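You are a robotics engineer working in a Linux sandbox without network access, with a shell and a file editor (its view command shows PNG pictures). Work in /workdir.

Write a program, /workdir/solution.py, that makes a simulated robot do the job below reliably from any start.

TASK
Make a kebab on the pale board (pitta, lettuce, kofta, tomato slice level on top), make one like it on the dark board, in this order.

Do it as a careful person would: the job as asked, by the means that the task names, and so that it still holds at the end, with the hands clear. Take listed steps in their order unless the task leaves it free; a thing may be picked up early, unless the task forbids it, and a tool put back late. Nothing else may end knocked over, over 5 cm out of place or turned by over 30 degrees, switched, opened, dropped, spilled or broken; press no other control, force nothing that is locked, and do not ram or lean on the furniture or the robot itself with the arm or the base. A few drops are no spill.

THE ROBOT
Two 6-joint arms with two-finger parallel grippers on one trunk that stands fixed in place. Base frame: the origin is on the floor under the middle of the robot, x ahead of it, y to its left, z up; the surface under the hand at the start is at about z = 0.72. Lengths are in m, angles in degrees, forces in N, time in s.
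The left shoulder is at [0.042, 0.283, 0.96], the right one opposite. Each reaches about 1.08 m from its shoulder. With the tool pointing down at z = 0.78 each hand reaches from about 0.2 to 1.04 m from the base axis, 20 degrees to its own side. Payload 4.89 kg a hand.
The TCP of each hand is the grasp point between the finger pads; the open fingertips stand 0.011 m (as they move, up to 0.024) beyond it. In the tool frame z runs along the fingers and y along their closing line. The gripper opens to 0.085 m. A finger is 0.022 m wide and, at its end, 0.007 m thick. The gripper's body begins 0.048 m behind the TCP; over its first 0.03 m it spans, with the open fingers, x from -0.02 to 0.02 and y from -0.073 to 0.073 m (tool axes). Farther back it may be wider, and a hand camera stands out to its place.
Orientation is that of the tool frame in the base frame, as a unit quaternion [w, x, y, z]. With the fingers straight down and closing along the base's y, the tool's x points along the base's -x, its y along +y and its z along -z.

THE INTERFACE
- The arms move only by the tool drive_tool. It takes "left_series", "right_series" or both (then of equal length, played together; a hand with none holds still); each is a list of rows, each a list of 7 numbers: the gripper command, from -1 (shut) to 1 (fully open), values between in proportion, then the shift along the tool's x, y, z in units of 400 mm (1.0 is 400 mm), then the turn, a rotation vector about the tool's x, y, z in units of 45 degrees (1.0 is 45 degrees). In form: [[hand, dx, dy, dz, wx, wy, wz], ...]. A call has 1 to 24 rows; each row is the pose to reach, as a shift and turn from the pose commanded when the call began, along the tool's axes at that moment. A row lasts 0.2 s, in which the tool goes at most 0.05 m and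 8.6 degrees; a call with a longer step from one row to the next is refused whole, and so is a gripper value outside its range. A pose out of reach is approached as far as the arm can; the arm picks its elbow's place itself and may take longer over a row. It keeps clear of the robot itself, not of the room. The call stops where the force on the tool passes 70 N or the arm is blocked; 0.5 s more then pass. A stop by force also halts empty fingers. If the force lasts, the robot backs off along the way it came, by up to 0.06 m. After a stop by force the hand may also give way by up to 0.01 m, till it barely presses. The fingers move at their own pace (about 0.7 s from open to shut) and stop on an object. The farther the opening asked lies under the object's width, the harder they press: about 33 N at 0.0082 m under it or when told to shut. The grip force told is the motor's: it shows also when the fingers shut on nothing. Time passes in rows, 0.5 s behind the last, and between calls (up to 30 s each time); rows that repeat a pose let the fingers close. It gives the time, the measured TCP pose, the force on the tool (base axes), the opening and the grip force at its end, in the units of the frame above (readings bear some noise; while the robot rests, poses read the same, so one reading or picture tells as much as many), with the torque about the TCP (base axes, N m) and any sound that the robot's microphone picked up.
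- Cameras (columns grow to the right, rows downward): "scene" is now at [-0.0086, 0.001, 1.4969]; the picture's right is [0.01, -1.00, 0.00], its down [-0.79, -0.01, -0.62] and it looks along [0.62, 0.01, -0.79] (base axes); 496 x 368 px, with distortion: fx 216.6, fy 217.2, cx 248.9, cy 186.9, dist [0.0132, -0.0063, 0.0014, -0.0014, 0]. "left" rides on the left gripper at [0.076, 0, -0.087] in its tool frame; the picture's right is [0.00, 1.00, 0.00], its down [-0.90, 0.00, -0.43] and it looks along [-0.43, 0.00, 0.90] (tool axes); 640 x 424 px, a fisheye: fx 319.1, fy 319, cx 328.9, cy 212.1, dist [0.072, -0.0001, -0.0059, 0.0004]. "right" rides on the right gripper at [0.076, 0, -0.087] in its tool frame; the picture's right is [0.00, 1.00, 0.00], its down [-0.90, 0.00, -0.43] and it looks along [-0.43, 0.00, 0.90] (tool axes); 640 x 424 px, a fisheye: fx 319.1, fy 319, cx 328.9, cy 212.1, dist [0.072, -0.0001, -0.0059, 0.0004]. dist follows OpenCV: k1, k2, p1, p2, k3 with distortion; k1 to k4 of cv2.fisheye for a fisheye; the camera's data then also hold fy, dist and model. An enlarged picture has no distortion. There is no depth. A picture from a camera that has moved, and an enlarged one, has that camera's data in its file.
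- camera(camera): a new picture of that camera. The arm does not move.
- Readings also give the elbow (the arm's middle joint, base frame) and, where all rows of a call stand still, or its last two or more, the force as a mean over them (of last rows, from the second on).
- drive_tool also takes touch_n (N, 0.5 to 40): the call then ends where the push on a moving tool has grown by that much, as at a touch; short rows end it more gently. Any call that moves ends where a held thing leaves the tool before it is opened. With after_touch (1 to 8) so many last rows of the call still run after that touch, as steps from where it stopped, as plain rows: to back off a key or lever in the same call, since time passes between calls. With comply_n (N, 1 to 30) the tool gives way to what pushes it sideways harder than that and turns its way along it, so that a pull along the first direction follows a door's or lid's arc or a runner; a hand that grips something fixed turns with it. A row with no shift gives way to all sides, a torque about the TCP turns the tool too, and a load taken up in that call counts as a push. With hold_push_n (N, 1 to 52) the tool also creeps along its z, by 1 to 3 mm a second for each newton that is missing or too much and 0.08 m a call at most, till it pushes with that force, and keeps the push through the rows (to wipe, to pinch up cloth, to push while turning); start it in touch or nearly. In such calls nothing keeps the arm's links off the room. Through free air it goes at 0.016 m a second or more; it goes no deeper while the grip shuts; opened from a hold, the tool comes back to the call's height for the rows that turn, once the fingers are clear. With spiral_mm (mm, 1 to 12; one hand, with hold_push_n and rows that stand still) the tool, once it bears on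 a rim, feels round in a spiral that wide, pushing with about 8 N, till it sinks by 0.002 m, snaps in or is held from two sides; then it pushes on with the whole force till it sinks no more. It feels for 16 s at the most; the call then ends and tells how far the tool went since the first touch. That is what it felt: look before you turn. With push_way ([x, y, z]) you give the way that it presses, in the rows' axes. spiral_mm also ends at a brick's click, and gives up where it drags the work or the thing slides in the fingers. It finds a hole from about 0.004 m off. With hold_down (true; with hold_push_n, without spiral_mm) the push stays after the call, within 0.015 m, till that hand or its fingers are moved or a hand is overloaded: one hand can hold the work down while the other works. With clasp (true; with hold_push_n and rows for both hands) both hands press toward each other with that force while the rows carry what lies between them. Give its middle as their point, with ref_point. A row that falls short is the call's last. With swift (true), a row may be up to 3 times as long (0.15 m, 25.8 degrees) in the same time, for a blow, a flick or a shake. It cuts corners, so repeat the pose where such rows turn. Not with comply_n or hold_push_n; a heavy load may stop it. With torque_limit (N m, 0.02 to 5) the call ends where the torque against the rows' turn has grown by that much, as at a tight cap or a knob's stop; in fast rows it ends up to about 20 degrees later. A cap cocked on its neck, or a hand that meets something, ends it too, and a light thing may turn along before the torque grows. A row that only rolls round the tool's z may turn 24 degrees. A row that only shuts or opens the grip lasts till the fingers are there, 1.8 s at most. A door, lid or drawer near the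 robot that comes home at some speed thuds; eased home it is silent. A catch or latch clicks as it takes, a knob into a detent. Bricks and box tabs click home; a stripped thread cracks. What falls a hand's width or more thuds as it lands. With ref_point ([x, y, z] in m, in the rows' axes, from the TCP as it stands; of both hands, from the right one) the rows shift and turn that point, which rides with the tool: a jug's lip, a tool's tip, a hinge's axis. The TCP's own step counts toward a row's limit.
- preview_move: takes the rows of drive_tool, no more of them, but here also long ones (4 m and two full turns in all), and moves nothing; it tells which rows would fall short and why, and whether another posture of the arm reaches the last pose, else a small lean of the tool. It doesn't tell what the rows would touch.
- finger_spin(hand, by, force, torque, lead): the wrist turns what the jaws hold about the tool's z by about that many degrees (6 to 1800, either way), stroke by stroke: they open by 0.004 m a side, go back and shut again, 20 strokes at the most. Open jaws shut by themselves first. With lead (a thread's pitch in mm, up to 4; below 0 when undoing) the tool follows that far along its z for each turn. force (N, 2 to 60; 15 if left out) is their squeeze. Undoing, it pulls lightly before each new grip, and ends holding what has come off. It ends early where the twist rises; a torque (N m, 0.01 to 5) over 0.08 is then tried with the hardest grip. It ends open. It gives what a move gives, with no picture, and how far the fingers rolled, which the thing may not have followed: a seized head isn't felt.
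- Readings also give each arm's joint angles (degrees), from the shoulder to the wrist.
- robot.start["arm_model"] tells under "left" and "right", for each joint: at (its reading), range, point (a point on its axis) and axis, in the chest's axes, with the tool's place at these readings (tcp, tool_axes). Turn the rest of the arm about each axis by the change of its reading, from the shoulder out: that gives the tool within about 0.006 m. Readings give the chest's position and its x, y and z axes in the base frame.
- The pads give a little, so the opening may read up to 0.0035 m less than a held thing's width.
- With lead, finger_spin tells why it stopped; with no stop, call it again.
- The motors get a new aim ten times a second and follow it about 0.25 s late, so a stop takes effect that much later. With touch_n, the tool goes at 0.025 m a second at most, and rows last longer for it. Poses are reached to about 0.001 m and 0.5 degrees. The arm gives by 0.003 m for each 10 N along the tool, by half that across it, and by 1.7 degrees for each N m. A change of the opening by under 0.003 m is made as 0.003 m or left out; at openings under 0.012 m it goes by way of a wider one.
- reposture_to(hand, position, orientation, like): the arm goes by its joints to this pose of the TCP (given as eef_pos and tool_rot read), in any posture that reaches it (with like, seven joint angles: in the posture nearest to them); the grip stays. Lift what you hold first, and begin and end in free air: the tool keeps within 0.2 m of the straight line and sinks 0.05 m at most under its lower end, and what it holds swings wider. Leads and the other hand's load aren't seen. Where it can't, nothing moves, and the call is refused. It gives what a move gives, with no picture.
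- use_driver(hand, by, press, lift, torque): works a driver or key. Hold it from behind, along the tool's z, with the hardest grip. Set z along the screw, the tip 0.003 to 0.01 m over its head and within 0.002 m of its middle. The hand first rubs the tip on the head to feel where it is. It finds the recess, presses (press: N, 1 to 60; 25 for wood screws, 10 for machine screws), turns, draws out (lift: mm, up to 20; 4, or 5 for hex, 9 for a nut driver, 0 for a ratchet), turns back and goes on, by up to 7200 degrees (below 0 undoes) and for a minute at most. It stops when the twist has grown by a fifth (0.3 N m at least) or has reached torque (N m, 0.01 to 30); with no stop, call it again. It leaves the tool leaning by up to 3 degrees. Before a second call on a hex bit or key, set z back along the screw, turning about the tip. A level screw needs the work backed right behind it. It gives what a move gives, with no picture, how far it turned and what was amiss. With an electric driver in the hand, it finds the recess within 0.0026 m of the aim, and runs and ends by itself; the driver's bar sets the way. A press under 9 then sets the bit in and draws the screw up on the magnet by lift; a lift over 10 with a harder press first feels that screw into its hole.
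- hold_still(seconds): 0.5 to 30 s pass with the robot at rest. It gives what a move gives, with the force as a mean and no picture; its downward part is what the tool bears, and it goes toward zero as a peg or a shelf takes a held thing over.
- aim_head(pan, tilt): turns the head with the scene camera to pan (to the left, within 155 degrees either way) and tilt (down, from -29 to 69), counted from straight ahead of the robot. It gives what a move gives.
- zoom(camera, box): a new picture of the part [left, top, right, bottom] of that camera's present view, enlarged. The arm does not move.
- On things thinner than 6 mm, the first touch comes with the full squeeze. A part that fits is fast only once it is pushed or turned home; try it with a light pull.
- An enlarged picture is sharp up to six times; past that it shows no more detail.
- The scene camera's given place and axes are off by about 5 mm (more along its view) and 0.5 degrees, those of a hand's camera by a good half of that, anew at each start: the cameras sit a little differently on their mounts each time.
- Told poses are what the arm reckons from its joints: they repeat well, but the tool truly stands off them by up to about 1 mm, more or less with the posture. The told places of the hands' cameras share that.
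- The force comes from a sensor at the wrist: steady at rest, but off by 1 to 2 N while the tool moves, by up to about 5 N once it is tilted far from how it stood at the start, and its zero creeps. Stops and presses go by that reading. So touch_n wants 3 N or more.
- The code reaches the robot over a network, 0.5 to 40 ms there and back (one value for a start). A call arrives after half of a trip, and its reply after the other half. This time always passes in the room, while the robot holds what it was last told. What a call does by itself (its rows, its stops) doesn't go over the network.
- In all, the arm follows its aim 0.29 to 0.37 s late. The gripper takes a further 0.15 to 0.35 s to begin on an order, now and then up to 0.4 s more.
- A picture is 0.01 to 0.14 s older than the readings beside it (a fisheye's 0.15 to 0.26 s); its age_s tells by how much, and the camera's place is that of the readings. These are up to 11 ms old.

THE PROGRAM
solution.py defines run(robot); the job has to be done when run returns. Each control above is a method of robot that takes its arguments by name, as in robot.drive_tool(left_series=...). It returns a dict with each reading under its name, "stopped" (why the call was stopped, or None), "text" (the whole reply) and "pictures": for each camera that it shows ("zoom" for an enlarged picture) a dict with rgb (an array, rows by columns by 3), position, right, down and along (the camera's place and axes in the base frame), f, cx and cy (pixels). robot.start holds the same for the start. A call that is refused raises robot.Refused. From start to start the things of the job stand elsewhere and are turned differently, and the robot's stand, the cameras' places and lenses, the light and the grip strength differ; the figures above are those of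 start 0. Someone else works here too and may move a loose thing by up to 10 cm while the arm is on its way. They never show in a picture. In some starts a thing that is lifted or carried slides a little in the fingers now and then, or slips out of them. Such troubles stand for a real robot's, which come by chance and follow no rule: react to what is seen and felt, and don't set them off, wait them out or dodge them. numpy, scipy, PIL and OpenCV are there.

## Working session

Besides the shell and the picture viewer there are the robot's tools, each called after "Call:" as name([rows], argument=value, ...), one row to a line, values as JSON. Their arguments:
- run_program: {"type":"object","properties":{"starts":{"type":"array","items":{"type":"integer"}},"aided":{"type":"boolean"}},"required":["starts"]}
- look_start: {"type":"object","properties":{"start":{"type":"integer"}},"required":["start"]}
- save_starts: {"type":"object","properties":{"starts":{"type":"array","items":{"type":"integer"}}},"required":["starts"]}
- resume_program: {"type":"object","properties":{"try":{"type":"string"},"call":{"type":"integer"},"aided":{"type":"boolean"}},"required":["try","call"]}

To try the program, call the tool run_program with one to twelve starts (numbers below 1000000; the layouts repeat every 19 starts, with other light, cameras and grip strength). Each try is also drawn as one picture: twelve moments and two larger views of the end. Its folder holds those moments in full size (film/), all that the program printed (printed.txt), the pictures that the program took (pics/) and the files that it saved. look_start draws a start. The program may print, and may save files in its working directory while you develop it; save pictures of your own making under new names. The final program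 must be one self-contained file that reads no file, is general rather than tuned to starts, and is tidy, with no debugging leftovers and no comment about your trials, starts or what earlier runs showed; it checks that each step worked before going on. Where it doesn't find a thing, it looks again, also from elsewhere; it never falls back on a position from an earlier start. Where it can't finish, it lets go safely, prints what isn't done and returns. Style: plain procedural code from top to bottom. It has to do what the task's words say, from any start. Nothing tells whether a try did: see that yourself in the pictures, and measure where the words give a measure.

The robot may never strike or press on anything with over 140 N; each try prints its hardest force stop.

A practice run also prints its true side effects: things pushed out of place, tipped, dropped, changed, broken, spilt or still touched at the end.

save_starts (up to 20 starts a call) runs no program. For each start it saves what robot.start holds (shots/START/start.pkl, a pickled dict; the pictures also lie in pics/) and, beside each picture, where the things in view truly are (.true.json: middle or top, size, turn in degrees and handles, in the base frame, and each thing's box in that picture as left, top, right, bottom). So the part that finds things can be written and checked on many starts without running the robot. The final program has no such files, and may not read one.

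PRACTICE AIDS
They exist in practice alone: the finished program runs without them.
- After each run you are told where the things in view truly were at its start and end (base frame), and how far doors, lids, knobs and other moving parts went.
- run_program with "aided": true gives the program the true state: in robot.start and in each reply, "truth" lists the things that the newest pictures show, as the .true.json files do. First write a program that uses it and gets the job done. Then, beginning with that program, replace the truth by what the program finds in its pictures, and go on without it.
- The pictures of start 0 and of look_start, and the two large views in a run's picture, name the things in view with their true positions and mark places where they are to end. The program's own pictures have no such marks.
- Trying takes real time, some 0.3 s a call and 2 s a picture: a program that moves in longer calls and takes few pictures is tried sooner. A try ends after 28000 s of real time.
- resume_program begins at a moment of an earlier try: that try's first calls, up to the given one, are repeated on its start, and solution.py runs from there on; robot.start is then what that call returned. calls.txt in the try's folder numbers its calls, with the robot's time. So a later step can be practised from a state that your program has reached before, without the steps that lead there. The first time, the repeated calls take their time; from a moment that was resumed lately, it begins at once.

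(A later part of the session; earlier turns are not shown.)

```bash
cd /workdir/dev; cat v6/p1_head.py v6/p3_move.py
```

```text
"""Makes a kebab on the pale board, then one like it on the dark board.

A hand's pose is an array [x, y, z, yaw, lean, opening]: the point midway between the fingertips,
the turn about the vertical and the lean about the tool's x axis in degrees, and the opening.
A thing is a dict of its kind, its middle "xy", its "yaw" and the height "z" on which it rests.
"cell" is a dict of the robot and of all that is known about it and about the table.
"""
from functools import lru_cache
from itertools import product

import cv2
import numpy as np
from scipy.ndimage import binary_dilation, binary_erosion, map_coordinates
from scipy.spatial.transform import Rotation

BOARDS = ("pale board", "dark board")
LAYERS = ("pitta", "lettuce", "kofta", "tomato")
ATTEMPTS = 12
LEAST_FIT = 0.33
FLAT_PITTA_AREA = 0.0128

# Heights in the base frame.
TABLE_Z = 0.72
TRAY_Z = TABLE_Z + 0.004
TRIVET_Z = TABLE_Z + 0.028
CARRY_Z = TABLE_Z + 0.10
HANG_Z = TABLE_Z + 0.235

PARKED = {"left": (0.45, 0.56, 1.0), "right": (0.45, -0.56, 1.0)}
TABLE_MIDDLE = np.array([0.65, -0.03])
FULL_OPENING = 0.085
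REACH = 0.92  # from an arm's upright axis, with the tool pointing down

# For each kind: half length, half width and squareness of its outline, the height of that
# outline over what it rests on, and by how much it raises the next layer.
SIZES = {
    "pale board": (0.105, 0.070, 30, 0.018, 0.018),
    "dark board": (0.105, 0.070, 30, 0.018, 0.018),
    "pitta": (0.0845, 0.0545, 2.1, 0.004, 0.007),
    "lettuce": (0.080, 0.042, 2, 0.011, 0.0045),
    "kofta": (0.067, 0.023, 4, 0.010, 0.018),
    "tomato": (0.0225, 0.0225, 2, 0.006, 0.008),
}
# Half of a leaf's green blade, from the notch of its white stalk to its tip.
BLADE = [(-0.030, 0.002), (-0.058, 0.018), (-0.050, 0.024), (-0.040, 0.029), (-0.020, 0.036), (0.0, 0.041),
         (0.020, 0.042), (0.040, 0.040), (0.060, 0.029), (0.070, 0.018), (0.079, 0.002)]

# The grips on each filling: the place along it, the turn of the hand, its width there and a drawback.
GRIPS = {
    "lettuce": [(-0.006, 0, 0.078, 0), (-0.018, 0, 0.075, 0.3), (0.02, 0, 0.08, 0.5), (-0.038, 0, 0.063, 1.2),
                (0.058, 0, 0.07, 1.4)],
    "kofta": [(0, 0, 0.042, 0), (0.02, 0, 0.042, 0.4), (-0.02, 0, 0.042, 0.4)],
    "tomato": [(0, turn, 0.045, abs(turn) / 300) for turn in (0, 30, -30, 60, -60, 90)],
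}
# For each filling: how far under its width the first light squeeze goes, how much deeper each further one,
# and the fingertips' height over its underside.
SQUEEZES = {"lettuce": (0.0038, 0.0018, 0.001), "kofta": (0.012, 0.003, 0.004), "tomato": (0.0057, 0.0017, 0.0015)}
HOLDING_FORCE = 2.2
# How far in from its rim a pitta is scooped up or gathered; each lean for scooping with the room that it needs.
SCOOP_DEPTH, GATHER_DEPTH = 0.018, 0.025
SCOOPS = ((60, 0.15), (52, 0.15), (44, 0.03))
# How far each layer may lie from the middle of the one below, along it and across it.
TOLERANCE = {"pitta": (0.02, 0.016), "lettuce": (0.02, 0.012), "kofta": (0.02, 0.012), "tomato": (0.02, 0.007)}

# Colours relative to the table's, so that light and colour cast drop out:
# mean and spread of log(red / green), log(blue / green) and log(green).
TABLE_RGB = (100.0, 128.0, 158.0)
COLOURS = [
    ("table", (0.00, 0.00, -0.15), (0.06, 0.06, 0.50)),
    ("china", (0.235, -0.235, 0.45), (0.025, 0.028, 0.30)),
    ("china", (0.23, -0.34, 0.18), (0.022, 0.055, 0.14)),
    ("trivet", (0.50, -0.60, -0.15), (0.05, 0.07, 0.20)),
    ("pale board", (0.38, -0.46, 0.27), (0.03, 0.05, 0.13)),
    ("dark board", (0.42, -0.33, -0.20), (0.04, 0.03, 0.22)),
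    ("dark board", (0.33, -0.28, 0.12), (0.03, 0.025, 0.15)),
    ("pitta", (0.31, -0.36, 0.56), (0.05, 0.06, 0.12)),
    ("pitta", (0.24, -0.31, 0.56), (0.035, 0.035, 0.08)),
    ("lettuce", (0.17, -0.72, 0.50), (0.05, 0.10, 0.30)),
    ("kofta", (0.43, -0.42, 0.00), (0.035, 0.04, 0.16)),
    ("tomato", (0.90, -0.48, -0.15), (0.17, 0.18, 0.35)),
]


# ---------------------------------------------------------------- geometry

def heading(yaw):
    """The level unit vector at this angle."""
    return np.array([np.cos(np.radians(yaw)), np.sin(np.radians(yaw))])


def wrap(angle, period=360):
    return (angle + period / 2) % period - period / 2


def distance(a, b):
    return float(np.linalg.norm(np.subtract(a, b)))


def outline(kind):
    """The outline of a kind as a polygon, with its length along x."""
    if kind == "lettuce":
        return np.array(BLADE + [(x, -y) for x, y in reversed(BLADE)])
    length, width, squareness = SIZES[kind][:3]
    rays = heading(np.arange(0, 360, 2)).T
    return rays / np.linalg.norm(rays / (length, width), ord=squareness, axis=1, keepdims=True)


def offset_from(thing, xy):
    """Points along and across a thing, counted from its middle."""
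    return (xy - thing["xy"]) @ np.array([heading(thing["yaw"]), heading(thing["yaw"] + 90)]).T


def point_on(thing, along, across):
    return thing["xy"] + along * heading(thing["yaw"]) + across * heading(thing["yaw"] + 90)


def carried(thing, before, after):
    """A thing as it lies once what carries it has gone from one place and yaw to another."""
    return dict(thing, xy=point_on(after, *offset_from(before, thing["xy"])),
                yaw=thing["yaw"] + after["yaw"] - before["yaw"], z=thing["z"] + after["z"] - before["z"])


def place_of(pose):
    return {"xy": pose[:2], "z": pose[2], "yaw": pose[3]}


def covers(thing, xy, margin=0.0):
    length, width, squareness = SIZES[thing["kind"]][:3]
    return np.linalg.norm(offset_from(thing, xy) / (length + margin, width + margin), ord=squareness, axis=-1) < 1


def top_of(thing):
    return thing["z"] + SIZES[thing["kind"]][4]


def finger_reach(opening):
    """How far the fingertips stand beyond the TCP; they swing forward as they shut."""
    return np.interp(opening, (0, 0.015, 0.03, 0.045, 0.06, 0.07, 0.085),
                     (0.024, 0.024, 0.0234, 0.0216, 0.0188, 0.0162, 0.011))


def upright(xy, z, yaw, opening):
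    return np.array([xy[0], xy[1], z, yaw, 0.0, opening])


def leaning(xy, z, azimuth, lean, opening):
    """The pose that points along an azimuth with the inner edge of its lower fingertip at a place."""
    forward, up = opening / 2 * heading(abs(lean))
    return np.array([*(xy + forward * heading(azimuth)), z + up, wrap(azimuth - 90 * np.sign(lean)), lean, opening])


def tool_frame(pose):
    """The TCP's position and rotation matrix for a pose."""
    axes = Rotation.from_euler("ZX", pose[3:5], degrees=True).as_matrix() @ np.diag([-1.0, 1.0, -1.0])
    return pose[:3] - finger_reach(pose[5]) * axes[:, 2], axes


def read_frame(reading, hand):
    """The TCP's position and rotation matrix in a reading."""
    quaternion = np.roll(reading[hand + "_tool_rot"], -1)
    return np.array(reading[hand + "_eef_pos"]), Rotation.from_quat(quaternion).as_matrix()


# ---------------------------------------------------------------- moving

def adopt_reading(cell, hand):
    """Takes the measured pose of a hand as the one that it is told to hold."""
    position, axes = cell["frame"][hand] = read_frame(cell["reading"], hand)
    opening = cell["pose"][hand][5]
    yaw = np.degrees(np.arctan2(-axes[1, 0], -axes[0, 0]))
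    lean = np.degrees(np.arctan2(axes[:2, 2] @ heading(yaw + 90), -axes[2, 2]))
    cell["pose"][hand] = np.array([*(position + finger_reach(opening) * axes[:, 2]), yaw, lean, opening])


def rows_to(cell, hand, poses):
    position, axes = cell["frame"][hand]
    rows = []
    for pose in poses:
        new_position, new_axes = tool_frame(pose)
        rows.append([2 * pose[5] / FULL_OPENING - 1, *(axes.T @ (new_position - position) / 0.4),
                     *(Rotation.from_matrix(axes.T @ new_axes).as_rotvec(degrees=True) / 45)])
    return {hand + "_series": np.array(rows).tolist()}


def drive(cell, hand, waypoints, step=0.045, **options):
    """Moves a hand through poses in straight lines. False if it was stopped or fell short."""
    poses = [cell["pose"][hand]]
    for goal in waypoints:
        stride = min(step, 0.045 - abs(finger_reach(goal[5]) - finger_reach(poses[-1][5])))
        count = max(1, distance(goal[:3], poses[-1][:3]) / stride, distance(goal[3:5], poses[-1][3:5]) / 7.5)
        line = np.linspace(poses[-1], goal, int(np.ceil(count)) + 1)[1:]
        line[:, 5] = goal[5]
        poses.extend(line)
    for first in range(1, len(poses), 22):
        part = poses[max(first - 1, 1):first + 22]
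        reading = cell["reading"] = cell["robot"].drive_tool(**rows_to(cell, hand, part), **options)
        cell["pose"][hand], cell["frame"][hand] = part[-1], tool_frame(part[-1])
        (position, axes), (told_position, told_axes) = read_frame(reading, hand), cell["frame"][hand]
        short, askew = distance(position, told_position), distance(axes, told_axes)
        if reading["stopped"] or short > 0.003 or askew > 0.04:
            adopt_reading(cell, hand)
        if reading["stopped"] or short > 0.015 or askew > 0.15:
            return False
    return True


def raised(pose, by):
    return pose + (0, 0, by, 0, 0, 0)


def opened(pose, opening):
    return np.append(pose[:5], opening)


def travel(cell, hand, goal, clear_z=CARRY_Z):
    """Moves a hand to a pose, keeping at least at clear_z between the two places."""
    pose = cell["pose"][hand]
    waypoints = []
    if distance(pose[:2], goal[:2]) > 0.02 or distance(pose[3:5], goal[3:5]) > 20:
        waypoints = [raised(end, clear_z - end[2]) for end in (pose, goal) if end[2] < clear_z - 0.005]
    return drive(cell, hand, waypoints + [goal])


def set_opening(cell, hand, opening, **options):
    """Moves the fingers alone. Gives the grip force."""
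    row = [2 * float(opening) / FULL_OPENING - 1, 0, 0, 0, 0, 0, 0]
    reading = cell["reading"] = cell["robot"].drive_tool(**{hand + "_series": [row]}, **options)
    position, axes = cell["frame"][hand]
    cell["pose"][hand] = np.array([*(position + finger_reach(opening) * axes[:, 2]), *cell["pose"][hand][3:5], opening])
    if reading["stopped"] or options:
        adopt_reading(cell, hand)
    return reading[hand + "_grip_force"]


def squeeze(cell, hand, openings, free, **options):
    """Closes the fingers to each of these openings in turn, from a free one, until they hold something."""
    for opening in openings:
        if set_opening(cell, hand, opening, **options) >= HOLDING_FORCE:
            return True
        set_opening(cell, hand, free)
    return False


def press_on(cell, hand, xy, yaw, opening):
    """Lowers the fingertips from above the table's things until they press lightly on something."""
    over = upright(xy, TABLE_Z + 0.055, yaw, opening)
    return travel(cell, hand, over) and not drive(cell, hand, [raised(over, -0.06)], step=0.003, touch_n=3)


def in_reach(cell, hand, poses):
    """Whether a hand could go through these poses in turn."""
    path = [cell["pose"][hand]]
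    for goal in poses:
        path.extend(np.linspace(path[-1], goal, int(abs(goal[3] - path[-1][3]) / 120) + 2)[1:])
    try:
        return "would fall short" not in cell["robot"].preview_move(**rows_to(cell, hand, path[1:]))["text"]
    except cell["robot"].Refused:
        return False


def park(cell, hand):
    """Takes an empty hand up and to its own side, out of the way and out of the view."""
    goal = np.array([*PARKED[hand], 0, 0, FULL_OPENING])
    if distance(cell["pose"][hand][:3], goal[:3]) > 0.05:
        travel(cell, hand, goal)


def other_hand(hand):
    return "left" if hand == "right" else "right"


def holds(cell, hand):
    return cell["reading"][hand + "_grip_force"] > 0.7


def put_down(cell, hand):
    """Lowers whatever a hand still holds until it touches, and lets go."""
    if holds(cell, hand):
        pose = cell["pose"][hand]
        drive(cell, hand, [raised(pose, TABLE_Z + 0.004 - pose[2])], step=0.005, touch_n=3)
        set_opening(cell, hand, min(pose[5] + 0.025, FULL_OPENING))
        drive(cell, hand, [raised(cell["pose"][hand], 0.05)])


def wrist_yaw(cell, hand, yaw):
    """This yaw or its opposite: the one inside the wrist's range that is nearest to the present one."""
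    yaws = wrap(yaw, 180) + np.array([-180, 0, 180])
    return min(yaws[np.abs(yaws) <= 105], key=lambda each: abs(each - cell["pose"][hand][3]))


def viewing_yaw(cell, hand, thing):
    """The yaw at which the fingers close across a filling, and along a pitta or a board."""
    return wrist_yaw(cell, hand, thing["yaw"] + (0 if thing["kind"] in GRIPS else 90))


def choose_hand(cell, thing, target):
    """The hand that best reaches both a thing and where it is to go, with the other one parked."""
    stretch = {hand: max(distance(cell["axis"][hand], each["xy"]) for each in (thing, target)) for hand in PARKED}
    hand = "left" if thing["kind"] == "pitta" else "right"
    if stretch[hand] > REACH - 0.07:
        hand = min(stretch, key=stretch.get)
    park(cell, other_hand(hand))
    return hand


# ---------------------------------------------------------------- finding things

def look(cell, hand):
    """A classified picture from a hand's camera."""
    reading = cell["reading"]
    picture = dict(cell["robot"].camera(camera=hand)["pictures"][hand])
    picture["position"] = picture["position"] + read_frame(reading, hand)[1] @ cell["mount"][hand]
    return classify(picture, gripper_mask(picture, reading, hand))


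def look_from(cell, hand, xy, z, yaw, opening=FULL_OPENING):
    """A classified picture with the fingertips at a place, or as near to it as the arm easily reaches."""
    out = xy - cell["axis"][hand]
    out *= min(1, (REACH - 0.01 - 0.25 * (z - TABLE_Z)) / np.linalg.norm(out))
    travel(cell, hand, upright(cell["axis"][hand] + out, z, yaw, opening))
    return look(cell, hand)


def overview(cell):
    """A classified, enlarged picture of the table from the head, with both hands parked."""
    for hand in PARKED:
        park(cell, hand)
    whole = cell["robot"].camera(camera="scene")["pictures"]["scene"]
    corners = project(whole, [(*(TABLE_MIDDLE + (x, y)), TABLE_Z) for x in (-0.36, 0.36) for y in (-0.6, 0.6)])
    box = np.clip([corners.min(axis=0), corners.max(axis=0)], 0, whole["rgb"].shape[1::-1]).astype(int)
    return classify(cell["robot"].zoom(camera="scene", box=box.ravel().tolist())["pictures"]["zoom"])


def floor_heights(kind):
    """The heights at which a kind may rest when it is not on a board."""
    return {"pitta": (TRIVET_Z, TABLE_Z), **dict.fromkeys(BOARDS, (TABLE_Z,))}.get(kind, (TRAY_Z,))


def stack_height(cell, kind, xy):
    """The top of the board, or of the layers on it, that a thing here would rest on; None if there is none."""
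    tops = [top_of(layer) for stack in cell["stacks"].values() for layer in stack
            if kind in LAYERS and layer["kind"] != kind and covers(layer, xy)]
    return max(tops, default=None)


def settle(cell, view, kind, near, reach, but):
    """The outline of this kind that fits best near a place, at the height of whatever it lies on; or None."""
    expected = stack_height(cell, kind, near)
    heights = floor_heights(kind) + (() if expected is None else (expected,))
    found = [thing for thing in (locate(view, kind, z, near, reach, but) for z in heights) if thing]
    if not found:
        return None
    thing = max(found, key=lambda each: each["fit"] - distance(each["xy"], near) * 0.25 / max(reach, 0.12))
    z = stack_height(cell, kind, thing["xy"])
    if z is None and thing["z"] not in floor_heights(kind):
        z = floor_heights(kind)[-1]
    return thing if z in (None, thing["z"]) else locate(view, kind, z, thing["xy"], 0.03, but)


def spot(cell, view, kind, near, reach):
    """A thing of this kind in a view that is neither in the stock nor on a stack, or None.

    A pitta that does not lie flat is given with its "rim".
    """
    but = [*cell["stock"].get(kind, ()),
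           *(layer for stack in cell["stacks"].values() for layer in stack[1:] if layer["kind"] == kind)]
    if kind != "pitta":
        return settle(cell, view, kind, near, reach, but)
    bread = find_bread(view, TABLE_Z + 0.02, near, reach, but)
    flat = bread and settle(cell, view, kind, bread["xy"], 0.04, but)
    if flat is None or flat["fit"] < 0.45:
        return bread
    scale = (view["position"][2] - flat["z"] - SIZES[kind][3]) / (view["position"][2] - bread["z"])
    return flat if bread["area"] * scale ** 2 > FLAT_PITTA_AREA else bread


def search(cell, kind):
    """Looks all over the table for one of a kind that is not in the stock: from the head, then with each hand."""
    thing = spot(cell, overview(cell), kind, TABLE_MIDDLE, 0.6)
    for hand, side in (("left", 1), ("right", -1)):
        for x, y in ((0.42, 0.3), (0.72, 0.3), (0.72, 0.0), (0.42, 0.0)):
            if thing is None:
                park(cell, other_hand(hand))
                place = np.array([x, side * y])
                thing = spot(cell, look_from(cell, hand, place, TABLE_Z + 0.25, 0), kind, place, 0.3)
    return thing


def survey(cell):
    """Notes roughly where the ingredients and the boards are."""
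    view = overview(cell)
    for kind in LAYERS:
        cell["stock"][kind] = []
        for _ in BOARDS:
            thing = locate(view, kind, floor_heights(kind)[0], TABLE_MIDDLE, 0.6, cell["stock"][kind])
            if thing:
                cell["stock"][kind].append(thing)
    for kind in BOARDS:
        board = locate(view, kind, TABLE_Z, TABLE_MIDDLE, 0.6) or search(cell, kind)
        cell["stacks"][kind] = [board] if board else []


def inspect(cell, hand, thing):
    """Looks at a thing from above. Gives it as it really lies, with the view; None if it is nowhere near."""
    kind = thing["kind"]
    near, far = 0.10 if kind in GRIPS else 0.14, 0.24
    height = near
    for _ in range(5):
        yaw = viewing_yaw(cell, hand, thing)
        view = look_from(cell, hand, thing["xy"] + 0.03 * heading(yaw), thing["z"] + height, yaw)
        seen = spot(cell, view, kind, thing["xy"], 0.12 if height == near else 0.2)
        if seen and height == near and distance(seen["xy"], thing["xy"]) < 0.035:
            return dict(seen, view=view)
        if not seen and height == far:
            break
        thing, height = (seen, near) if seen else (thing, far)
    return None


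def follow_stack(cell, view, stack, reach=0.12):
    """Finds the top of a stack again, and notes it if the stack has been moved. False if it is not seen."""
    top = stack[-1]
    but = [layer for other in cell["stacks"].values() for layer in other
           if other is not stack and layer["kind"] == top["kind"]]
    seen = locate(view, top["kind"], top["z"], top["xy"], reach, but)
    if seen is None:
        return False
    turn = wrap(seen["yaw"] - top["yaw"], 180)
    if len(stack) == 1 or distance(seen["xy"], top["xy"]) > 0.008 or abs(turn) > 8:
        stack[:] = [carried(layer, top, dict(seen, yaw=top["yaw"] + turn)) for layer in stack]
    return True
```

```bash
cd /workdir/dev; cat v6/p4_task.py
```

```text
# ---------------------------------------------------------------- the pitta

def drape_path(board, grip, lean, end):
    """Poses that lay a hanging pitta along a board, far end first, with the hand toward one end of the board."""
    azimuth = board["yaw"] + end + grip["slant"]
    far = board["xy"] + (grip["radius"] - 0.009) * heading(azimuth)
    length = 2 * grip["radius"] - 0.004 - grip["depth"]
    arc = [(0, HANG_Z - top_of(board), 0.1)]
    arc += [(*(length * heading(angle) + (0, 0.006)), 1 - angle / 100) for angle in range(90, -1, -15)]
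    return [np.array([*(far - back * heading(azimuth)), top_of(board) + up, wrap(azimuth + grip["turn"]),
                      share * lean, grip["opening"]]) for back, up, share in arc]


def kebab_behind(cell, xy, azimuth):
    """Whether the gripper's body, leaning back from a place, would stand over a kebab."""
    body = xy - np.outer(np.linspace(0.06, 0.17, 12), heading(azimuth))
    return any(covers(layer, body, 0.03).any() for stack in cell["stacks"].values() for layer in stack[2:])


def plan_drape(cell, hand, board, grip, first=()):
    """The lean and the board's end from which the hand, after the poses "first", can lay the pitta; or None."""
    for lean in np.sign(grip["lean"]) * np.array([40, 26, 14]) if grip["lean"] else [0]:
        for end in sorted((0, 180), key=lambda each: abs(drape_path(board, grip, lean, each)[0][3])):
            path, azimuth = drape_path(board, grip, lean, end), board["yaw"] + end + grip["slant"]
            if abs(path[0][3]) > 150 or abs(lean) > 30 and kebab_behind(cell, path[-1][:2], azimuth):
                continue
            if in_reach(cell, hand, [*first, path[1], path[-1], path[-1] - (*(0.04 * heading(azimuth)), 0, 0, 0, 0)]):
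                return lean, end
    return None


def find_overhang(cell, hand, pitta, board):
    """A grip on a part of the pitta's rim that stands free over the table, near one of its ends; or None."""
    for axis in sorted((pitta["yaw"], pitta["yaw"] + 180), key=lambda each: heading(each)[1]):
        yaw = viewing_yaw(cell, hand, pitta)
        view = look_from(cell, hand, pitta["xy"] - 0.115 * heading(axis) + 0.03 * heading(yaw), CARRY_Z, yaw)
        seen = locate(view, "pitta", pitta["z"], pitta["xy"], 0.03)
        if seen is None or distance(seen["xy"], pitta["xy"]) > 0.02:
            return None
        for slant, (lean, room) in product((0, -8, 8, -16, 16, -24, 24, -32, 32), SCOOPS):
            azimuth = axis + slant
            radius, z = measure_rim((pitta["view"], view), pitta["xy"], azimuth)
            rim = pitta["xy"] - radius * heading(azimuth)
            if z < TABLE_Z + 0.016 or not rim_is_free(view, rim, azimuth, z, room) or kebab_behind(cell, rim, azimuth):
                continue
            side = np.sign(wrap(azimuth))
            grip = {"rim": rim, "z": z, "azimuth": azimuth, "slant": slant, "radius": radius, "depth": SCOOP_DEPTH,
                    "turn": -90 * side, "lean": side * lean, "opening": 0.003}
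            outside = scoop_path(grip)[0]
            if plan_drape(cell, hand, board, grip, [raised(outside, CARRY_Z - outside[2]), outside]):
                return grip
    return None


def scoop_path(grip):
    """Poses that slide the lower finger under the free rim and bring it up as the fingers close."""
    azimuth, lean = grip["azimuth"], grip["lean"]
    outside, under, inside = (grip["rim"] + (grip["depth"] - back) * heading(azimuth) for back in (0.028, 0.003, 0))
    low = max(grip["z"] - 0.016, TABLE_Z + 0.009)
    return [leaning(outside, low, azimuth, lean, 0.046), leaning(under, low, azimuth, lean, 0.046),
            leaning(under, low + 0.009, azimuth, lean, 0.028),
            opened(leaning(inside, TRIVET_Z + 0.004, azimuth, lean, 0), 0.014)]


def scoop_pitta(cell, hand, grip):
    """Takes the free rim by its two faces."""
    outside, under, *closing = scoop_path(grip)
    if not travel(cell, hand, raised(outside, 0.04)):
        return False
    if drive(cell, hand, [outside, under], step=0.005, touch_n=4):
        for pose in closing:
            drive(cell, hand, [pose])
        if squeeze(cell, hand, (0.003, 0.0015), 0.014):
            return True
    drive(cell, hand, [raised(outside, 0.007), raised(outside, 0.05)], step=0.02)
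    return False


def choose_gather(cell, hand, pitta, board, failed):
    """A grip across an end of a flat pitta, or away from the fold of a folded one, unlike those that have failed."""
    if "rim" in pitta:
        sides = np.roll(pitta["rim"], -1, axis=0) - pitta["rim"]
        fold = np.linalg.norm(sides, axis=1).argmax()
        turns = (0, -35, 35, -70, 70, 180)
        away = np.degrees(np.arctan2(*sides[fold][::-1])) + 90
        away += 180 * (heading(away) @ (pitta["xy"] - pitta["rim"][fold]) < 0)
        ends = [(pitta["rim"][np.argmax(pitta["rim"] @ heading(away + turn))], away + turn + 180, abs(turn) / 150)
                for turn in turns]
    else:
        ends = [(pitta["xy"] - SIZES["pitta"][0] * heading(axis), axis, 0)
                for axis in (pitta["yaw"], pitta["yaw"] + 180)]
    ends.sort(key=lambda end: end[2] + sum(np.exp(-distance(end[0], other) / 0.03) for other in failed))
    for rim, azimuth, _ in ends:
        grip = {"rim": rim, "azimuth": azimuth, "slant": 0, "radius": SIZES["pitta"][0], "depth": GATHER_DEPTH,
                "turn": wrist_yaw(cell, hand, azimuth) - azimuth, "lean": 0, "opening": 0.008}
        if plan_drape(cell, hand, board, grip, [upright(rim, CARRY_Z, azimuth + grip["turn"], 0.08)]):
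            return grip
    return None


def gather_pitta(cell, hand, grip):
    """Gathers an end of the pitta up between the fingers and holds it lightly."""
    xy = grip["rim"] + grip["depth"] * heading(grip["azimuth"])
    if not press_on(cell, hand, xy, grip["azimuth"] + grip["turn"], 0.08):
        return False
    low = raised(cell["pose"][hand], 0.001)
    drive(cell, hand, [opened(low, opening) for opening in np.linspace(0.074, 0.02, 10)], touch_n=12)
    return squeeze(cell, hand, (0.008, 0.006, 0.004), 0.02)


def lift_pitta(cell, hand, azimuth):
    """Peels the gripped pitta up until it hangs."""
    start = cell["pose"][hand]
    forward = np.array([*heading(azimuth), 0, 0, 0, 0])
    arc = [raised(start + 0.135 * (1 - cos) * forward, 0.15 * sin) * (1, 1, 1, 1, cos, 1)
           for cos, sin in heading(np.arange(15, 76, 15)).T]
    hanging = upright(start[:2] + 0.09 * forward[:2], HANG_Z, start[3], start[5])
    return drive(cell, hand, arc + [hanging], step=0.03) and holds(cell, hand)


def drape_pitta(cell, hand, grip, stack):
    """Carries the hanging pitta to its board and lays it there. Gives the azimuth along which it lies, or None."""
    grip = dict(grip, opening=cell["pose"][hand][5])
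    plan = plan_drape(cell, hand, stack[0], grip)
    if plan is None:
        return None
    yaw = drape_path(stack[0], grip, *plan)[0][3]
    for _ in range(3):
        above = upright(stack[0]["xy"], HANG_Z, yaw, grip["opening"])
        if not drive(cell, hand, [above], step=0.035) or not holds(cell, hand):
            return None
        if follow_stack(cell, look(cell, hand), stack, 0.15) and distance(stack[0]["xy"], above[:2]) < 0.04:
            break
    lean, end = plan_drape(cell, hand, stack[0], grip) or plan
    path = drape_path(stack[0], grip, lean, end)
    if drive(cell, hand, path[:1], step=0.03) and drive(cell, hand, path[1:], step=0.02):
        return stack[0]["yaw"] + end + grip["slant"]
    return None


def hold_down(cell, hand, low, azimuth):
    """Presses lightly on a laid pitta as near to the other, leaning hand as there is room. Gives the gap."""
    for turn, room in ((180, 0.125), (90, 0.15), (-90, 0.15)):
        gap, yaw = room - 0.0017 * abs(low[4]), wrap(azimuth + turn)
        xy = low[:2] + gap * heading(azimuth)
        beside = upright(xy + 0.04 * heading(azimuth), CARRY_Z, yaw, 0.02)
        if abs(yaw) < 120 and in_reach(cell, hand, [beside, upright(xy, low[2], yaw, 0.02)]):
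            if travel(cell, hand, beside) and press_on(cell, hand, xy, yaw, 0.02):
                set_opening(cell, hand, 0.02, hold_push_n=4, hold_down=True)
                return gap
    return 0.03


def leave_pitta(cell, hand, grip, azimuth):
    """Opens the fingers and draws them out of the laid pitta, while the other hand holds it down.

    The soft dough may cling to a pad, so the fingers snap shut and open again on the way.
    """
    low = cell["pose"][hand]
    if grip["lean"]:
        gap = hold_down(cell, other_hand(hand), low, azimuth)
        drive(cell, hand, [leaning(low[:2], low[2], azimuth, low[4], 0.022)])
    else:
        gap = 0.03
        drive(cell, hand, [opened(low, opening) for opening in np.linspace(0.02, 0.08, 5)])
    low = cell["pose"][hand]
    for pull in gap * np.array([0.9, 1.4, 1.9]):
        drive(cell, hand, [low - (*(max(pull, 0.05) * tool_frame(low)[1][:, 2]), 0, 0, 0)], step=0.01)
        set_opening(cell, hand, 0)
        set_opening(cell, hand, low[5])
    park(cell, other_hand(hand))
    drive(cell, hand, [cell["pose"][hand] * (1, 1, 1, 1, 0, 1)])


def lay_pitta(cell, hand, grip, stack):
    """Lifts the gripped pitta, lays it on its board and lets go; again, if it has stayed on the fingers."""
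    azimuth = grip["azimuth"]
    for again in range(4):
        if not lift_pitta(cell, hand, azimuth):
            return False
        if again and not bread_on_fingers(look(cell, hand), cell["pose"][hand]):
            set_opening(cell, hand, 0.03)
            return True
        azimuth = drape_pitta(cell, hand, grip, stack)
        if azimuth is None:
            return False
        leave_pitta(cell, hand, grip, azimuth)
        pitta = spot(cell, look(cell, hand), "pitta", stack[0]["xy"], 0.06)
        if pitta and "rim" not in pitta and distance(pitta["xy"], stack[0]["xy"]) < 0.03:
            return True
        set_opening(cell, hand, 0)
    return False


def slide_pitta(cell, hand, pitta, board):
    """Presses lightly on a pitta that lies flat on its board and slides it to the middle."""
    way = board["xy"] - pitta["xy"]
    lead = way / max(np.linalg.norm(way), 0.01)
    if press_on(cell, hand, pitta["xy"] + 0.02 * lead, viewing_yaw(cell, hand, pitta), 0.06):
        shift = (*(way + 0.005 * lead), -0.0005, wrap(board["yaw"] - pitta["yaw"], 180), 0, 0)
        drive(cell, hand, [cell["pose"][hand] + shift], step=0.005, touch_n=8)
    drive(cell, hand, [raised(cell["pose"][hand], 0.04)])


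def move_pitta(cell, hand, pitta, stack, failed):
    """Tries to bring a pitta onto the middle of a board. Gives where it should be now."""
    board = stack[0]
    laid = dict(pitta, xy=board["xy"], yaw=board["yaw"], z=top_of(board))
    if "rim" not in pitta and covers(board, pitta["xy"], -0.01):
        slide_pitta(cell, hand, pitta, board)
        return laid
    grip = find_overhang(cell, hand, pitta, board) if pitta["z"] == TRIVET_Z else None
    if grip is None and (pitta["z"] != TRIVET_Z or len(failed) > 1) or len(failed) > 4:
        grip = choose_gather(cell, hand, pitta, board, failed)
    failed.append(grip["rim"] if grip else pitta["xy"])
    if grip is None or not (scoop_pitta if grip["lean"] else gather_pitta)(cell, hand, grip):
        return pitta
    if lay_pitta(cell, hand, grip, stack):
        return dict(laid, xy=stack[0]["xy"], yaw=stack[0]["yaw"])
    put_down(cell, hand)
    return dict(pitta, xy=cell["pose"][hand][:2])


# ---------------------------------------------------------------- the fillings

def choose_grip(thing, failed):
    """The grip with the most room for the fingers, and unlike those that have failed."""
    taken = clutter(thing["view"], thing)
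    footprint = np.stack(np.meshgrid(np.linspace(-0.011, 0.011, 12), np.linspace(-0.001, 0.0085, 11))).reshape(2, -1)
    grips = []
    for along, turn, width, drawback in GRIPS[thing["kind"]]:
        frame = {"xy": point_on(thing, along, 0), "yaw": thing["yaw"] + turn}
        for left, right in product(np.minimum(width + np.array([0.008, 0.012, 0.016]), FULL_OPENING) / 2, repeat=2):
            pads = np.array([point_on(frame, 0, left), point_on(frame, 0, -right)])
            cost = drawback + 15 * abs(left - right) - 10 * (left + right - width)
            for side, gap in ((1, left), (-1, right)):
                cost += taken(point_on(frame, footprint[0, :, None], side * (gap + footprint[1, :, None])))
            cost += sum(np.exp(-distance(pads, other) / 0.008) for other in failed)
            grips.append({"cost": cost, "along": along, "turn": turn, "width": width, "pads": pads,
                          "across": (left - right) / 2, "opening": left + right})
    return min(grips, key=lambda grip: grip["cost"])


def grip_pose(cell, hand, thing, grip, height):
    yaw = thing["yaw"] + grip["turn"]
    xy = point_on(thing, grip["along"], 0) + grip["across"] * heading(yaw + 90)
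    return upright(xy, thing["z"] + height, wrist_yaw(cell, hand, yaw), grip["opening"])


def pick_filling(cell, hand, thing, grip, leeway):
    """Grips a filling lightly from above. Gives it as it lies between the fingers, or None.

    The fingers feel their way down, and may be stopped higher than the filling's underside by the leeway.
    If a finger lands on the tray's rim, it pushes the filling away from there for the next try.
    """
    give, deeper, height = SQUEEZES[thing["kind"]]
    travel(cell, hand, grip_pose(cell, hand, thing, grip, 0.04))
    seen = spot(cell, look(cell, hand), thing["kind"], thing["xy"], 0.03)
    if seen is None or distance(seen["xy"], thing["xy"]) > 0.012:
        return None
    seen["yaw"] = thing["yaw"] + wrap(seen["yaw"] - thing["yaw"], 180)
    over = grip_pose(cell, hand, seen, grip, 0.022)
    if not travel(cell, hand, over):
        return None
    touched = not drive(cell, hand, [raised(over, -0.03)], step=0.003, touch_n=3)
    floor = cell["pose"][hand][2] if touched else seen["z"]
    if floor > seen["z"] + height + leeway:
        if floor < seen["z"] + 0.011:
            low = raised(cell["pose"][hand], 0.001)
            drive(cell, hand, [low, low + (*(0.014 * inward(thing, over[3])), 0, 0, 0, 0)], step=0.004, touch_n=6)
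        drive(cell, hand, [raised(cell["pose"][hand], 0.025)])
        return None
    underside, first = min(floor, seen["z"] + 0.002), grip["width"] - give
    tips = max(floor + 0.001, underside + height) + finger_reach(first - deeper) - finger_reach(grip["opening"])
    drive(cell, hand, [raised(over, tips - over[2])])
    if squeeze(cell, hand, first - deeper * np.arange(5), grip["opening"]):
        return dict(seen, xy=seen["xy"] + over[:2] - point_on(seen, grip["along"], 0), z=underside)
    return None


def approach_stack(cell, hand, thing, stack):
    """Carries a filling to the side of a stack and finds the stack again. Gives the view, or None."""
    start = cell["pose"][hand]
    for side, z in ((1, CARRY_Z), (1, CARRY_Z + 0.06), (-1, CARRY_Z + 0.12), (1, CARRY_Z + 0.03), (-1, CARRY_Z)):
        top = stack[-1]
        yaw = wrist_yaw(cell, hand, top["yaw"])
        aside = heading(yaw + 90) * (0.08 if thing["kind"] == "tomato" else 0.125)
        aside *= side if aside @ (start[:2] - top["xy"]) > 0 else -side
        view = look_from(cell, hand, top["xy"] + aside + 0.03 * heading(yaw), z, yaw, start[5])
        if not holds(cell, hand):
            return None
        if follow_stack(cell, view, stack, 0.15) and distance(stack[-1]["xy"], top["xy"]) < 0.03:
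            return view
    return None


def lay_filling(cell, hand, thing, grip, stack):
    """Carries the gripped filling to a stack, sets it on the middle of the top layer and lets go."""
    start = cell["pose"][hand]
    view = approach_stack(cell, hand, thing, stack)
    if view is None:
        return False
    beside, below = cell["pose"][hand], stack[-1]
    held = carried(thing, place_of(start), place_of(beside))
    held = slid(view, held) or held
    turn = wrap(below["yaw"] - (beside[3] if held["kind"] == "tomato" else held["yaw"]), 180)
    goal = carried(place_of(beside), held, {"xy": below["xy"], "z": top_of(below) + 0.001, "yaw": held["yaw"] + turn})
    down = upright(goal["xy"], goal["z"], goal["yaw"], start[5])
    if not travel(cell, hand, raised(down, 0.022)) or not holds(cell, hand):
        return False
    drive(cell, hand, [down], step=0.004, touch_n=3)
    set_opening(cell, hand, min(grip["width"] + 0.011, FULL_OPENING))
    drive(cell, hand, [raised(cell["pose"][hand], 0.03)], step=0.015)
    return True


def slid(view, held):
    """A held filling as it now lies, if it is clearly seen to have slid in the fingers; else None."""
    seen = locate(view, held["kind"], held["z"], held["xy"], 0.03)
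    if seen is None or seen["fit"] < 0.45:
        return None
    turned = held["kind"] != "tomato" and abs(wrap(seen["yaw"] - held["yaw"], 180)) > 6
    return seen if turned or distance(seen["xy"], held["xy"]) > 0.007 else None


def move_filling(cell, hand, thing, stack, failed):
    """Tries to bring a filling onto a stack. Gives where it should be now."""
    grip = choose_grip(thing, failed)
    gripped = pick_filling(cell, hand, thing, grip, 0.004 + 0.001 * len(failed))
    if gripped is None:
        failed.append(grip["pads"])
        return thing
    picked_at = cell["pose"][hand]
    if lay_filling(cell, hand, gripped, grip, stack):
        return dict(thing, xy=stack[-1]["xy"], yaw=stack[-1]["yaw"], z=top_of(stack[-1]))
    if holds(cell, hand):
        travel(cell, hand, raised(picked_at, 0.02))
        put_down(cell, hand)
    return dict(thing, xy=cell["pose"][hand][:2], yaw=cell["pose"][hand][3])


# ---------------------------------------------------------------- the job

def lies_right(thing, below, slack):
    """Whether a layer lies flat on the middle of the one below, and along it."""
    centred = np.all(np.abs(offset_from(below, thing["xy"])) <= slack * np.array(TOLERANCE[thing["kind"]]))
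    aligned = thing["kind"] == "tomato" or abs(wrap(thing["yaw"] - below["yaw"], 180)) < 20 * slack
    return centred and aligned and "rim" not in thing


def add_layer(cell, kind, stack):
    """Puts one ingredient on a stack, until it is seen to lie right there."""
    stock = cell["stock"][kind]
    thing, failed = stock.pop(0) if stock else None, []
    for attempt in range(ATTEMPTS + 1):
        thing = thing or search(cell, kind) or (stock.pop(0) if stock else None)
        if thing is None:
            return False
        hand = choose_hand(cell, thing, stack[-1])
        thing = inspect(cell, hand, thing)
        if thing and lies_right(thing, stack[-1], max(1, 0.8 + attempt / ATTEMPTS)):
            stack.append(thing)
            return True
        if thing and attempt < ATTEMPTS:
            thing = (move_pitta if kind == "pitta" else move_filling)(cell, hand, thing, stack, failed)
    return False


def make_kebabs(cell):
    """Gives what is not done, or None."""
    survey(cell)
    for board in BOARDS:
        stack = cell["stacks"][board]
        if not stack:
            return f"the {board} was not found"
        for kind in LAYERS:
            if not add_layer(cell, kind, stack):
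                return f"the kebab on the {board} lacks its {kind} and all that comes after it"
    for board, stack in cell["stacks"].items():
        cell["stock"]["tomato"] = [stack.pop()]
        if not add_layer(cell, "tomato", stack):
            return f"the tomato slice on the {board} has not stayed in its place"
    return None


def run(robot):
    start = robot.start
    cell = {"robot": robot, "reading": start, "axis": {}, "pose": {}, "frame": {}, "mount": {},
            "stock": {}, "stacks": {}}
    for hand in PARKED:
        cell["axis"][hand] = np.add(start["chest position"], start["arm_model"][hand]["point"][0])[:2]
        cell["pose"][hand] = upright((0, 0), 0, 0, FULL_OPENING)
        adopt_reading(cell, hand)
        cell["mount"][hand] = mount_error(start, hand)
    try:
        undone = make_kebabs(cell)
    except robot.Refused as refusal:
        undone = f"the kebabs are unfinished, as the robot refused a call ({refusal})"
    for hand in PARKED:
        put_down(cell, hand)
        park(cell, hand)
    print("Both kebabs are made." if undone is None else f"Not done: {undone}.")
```

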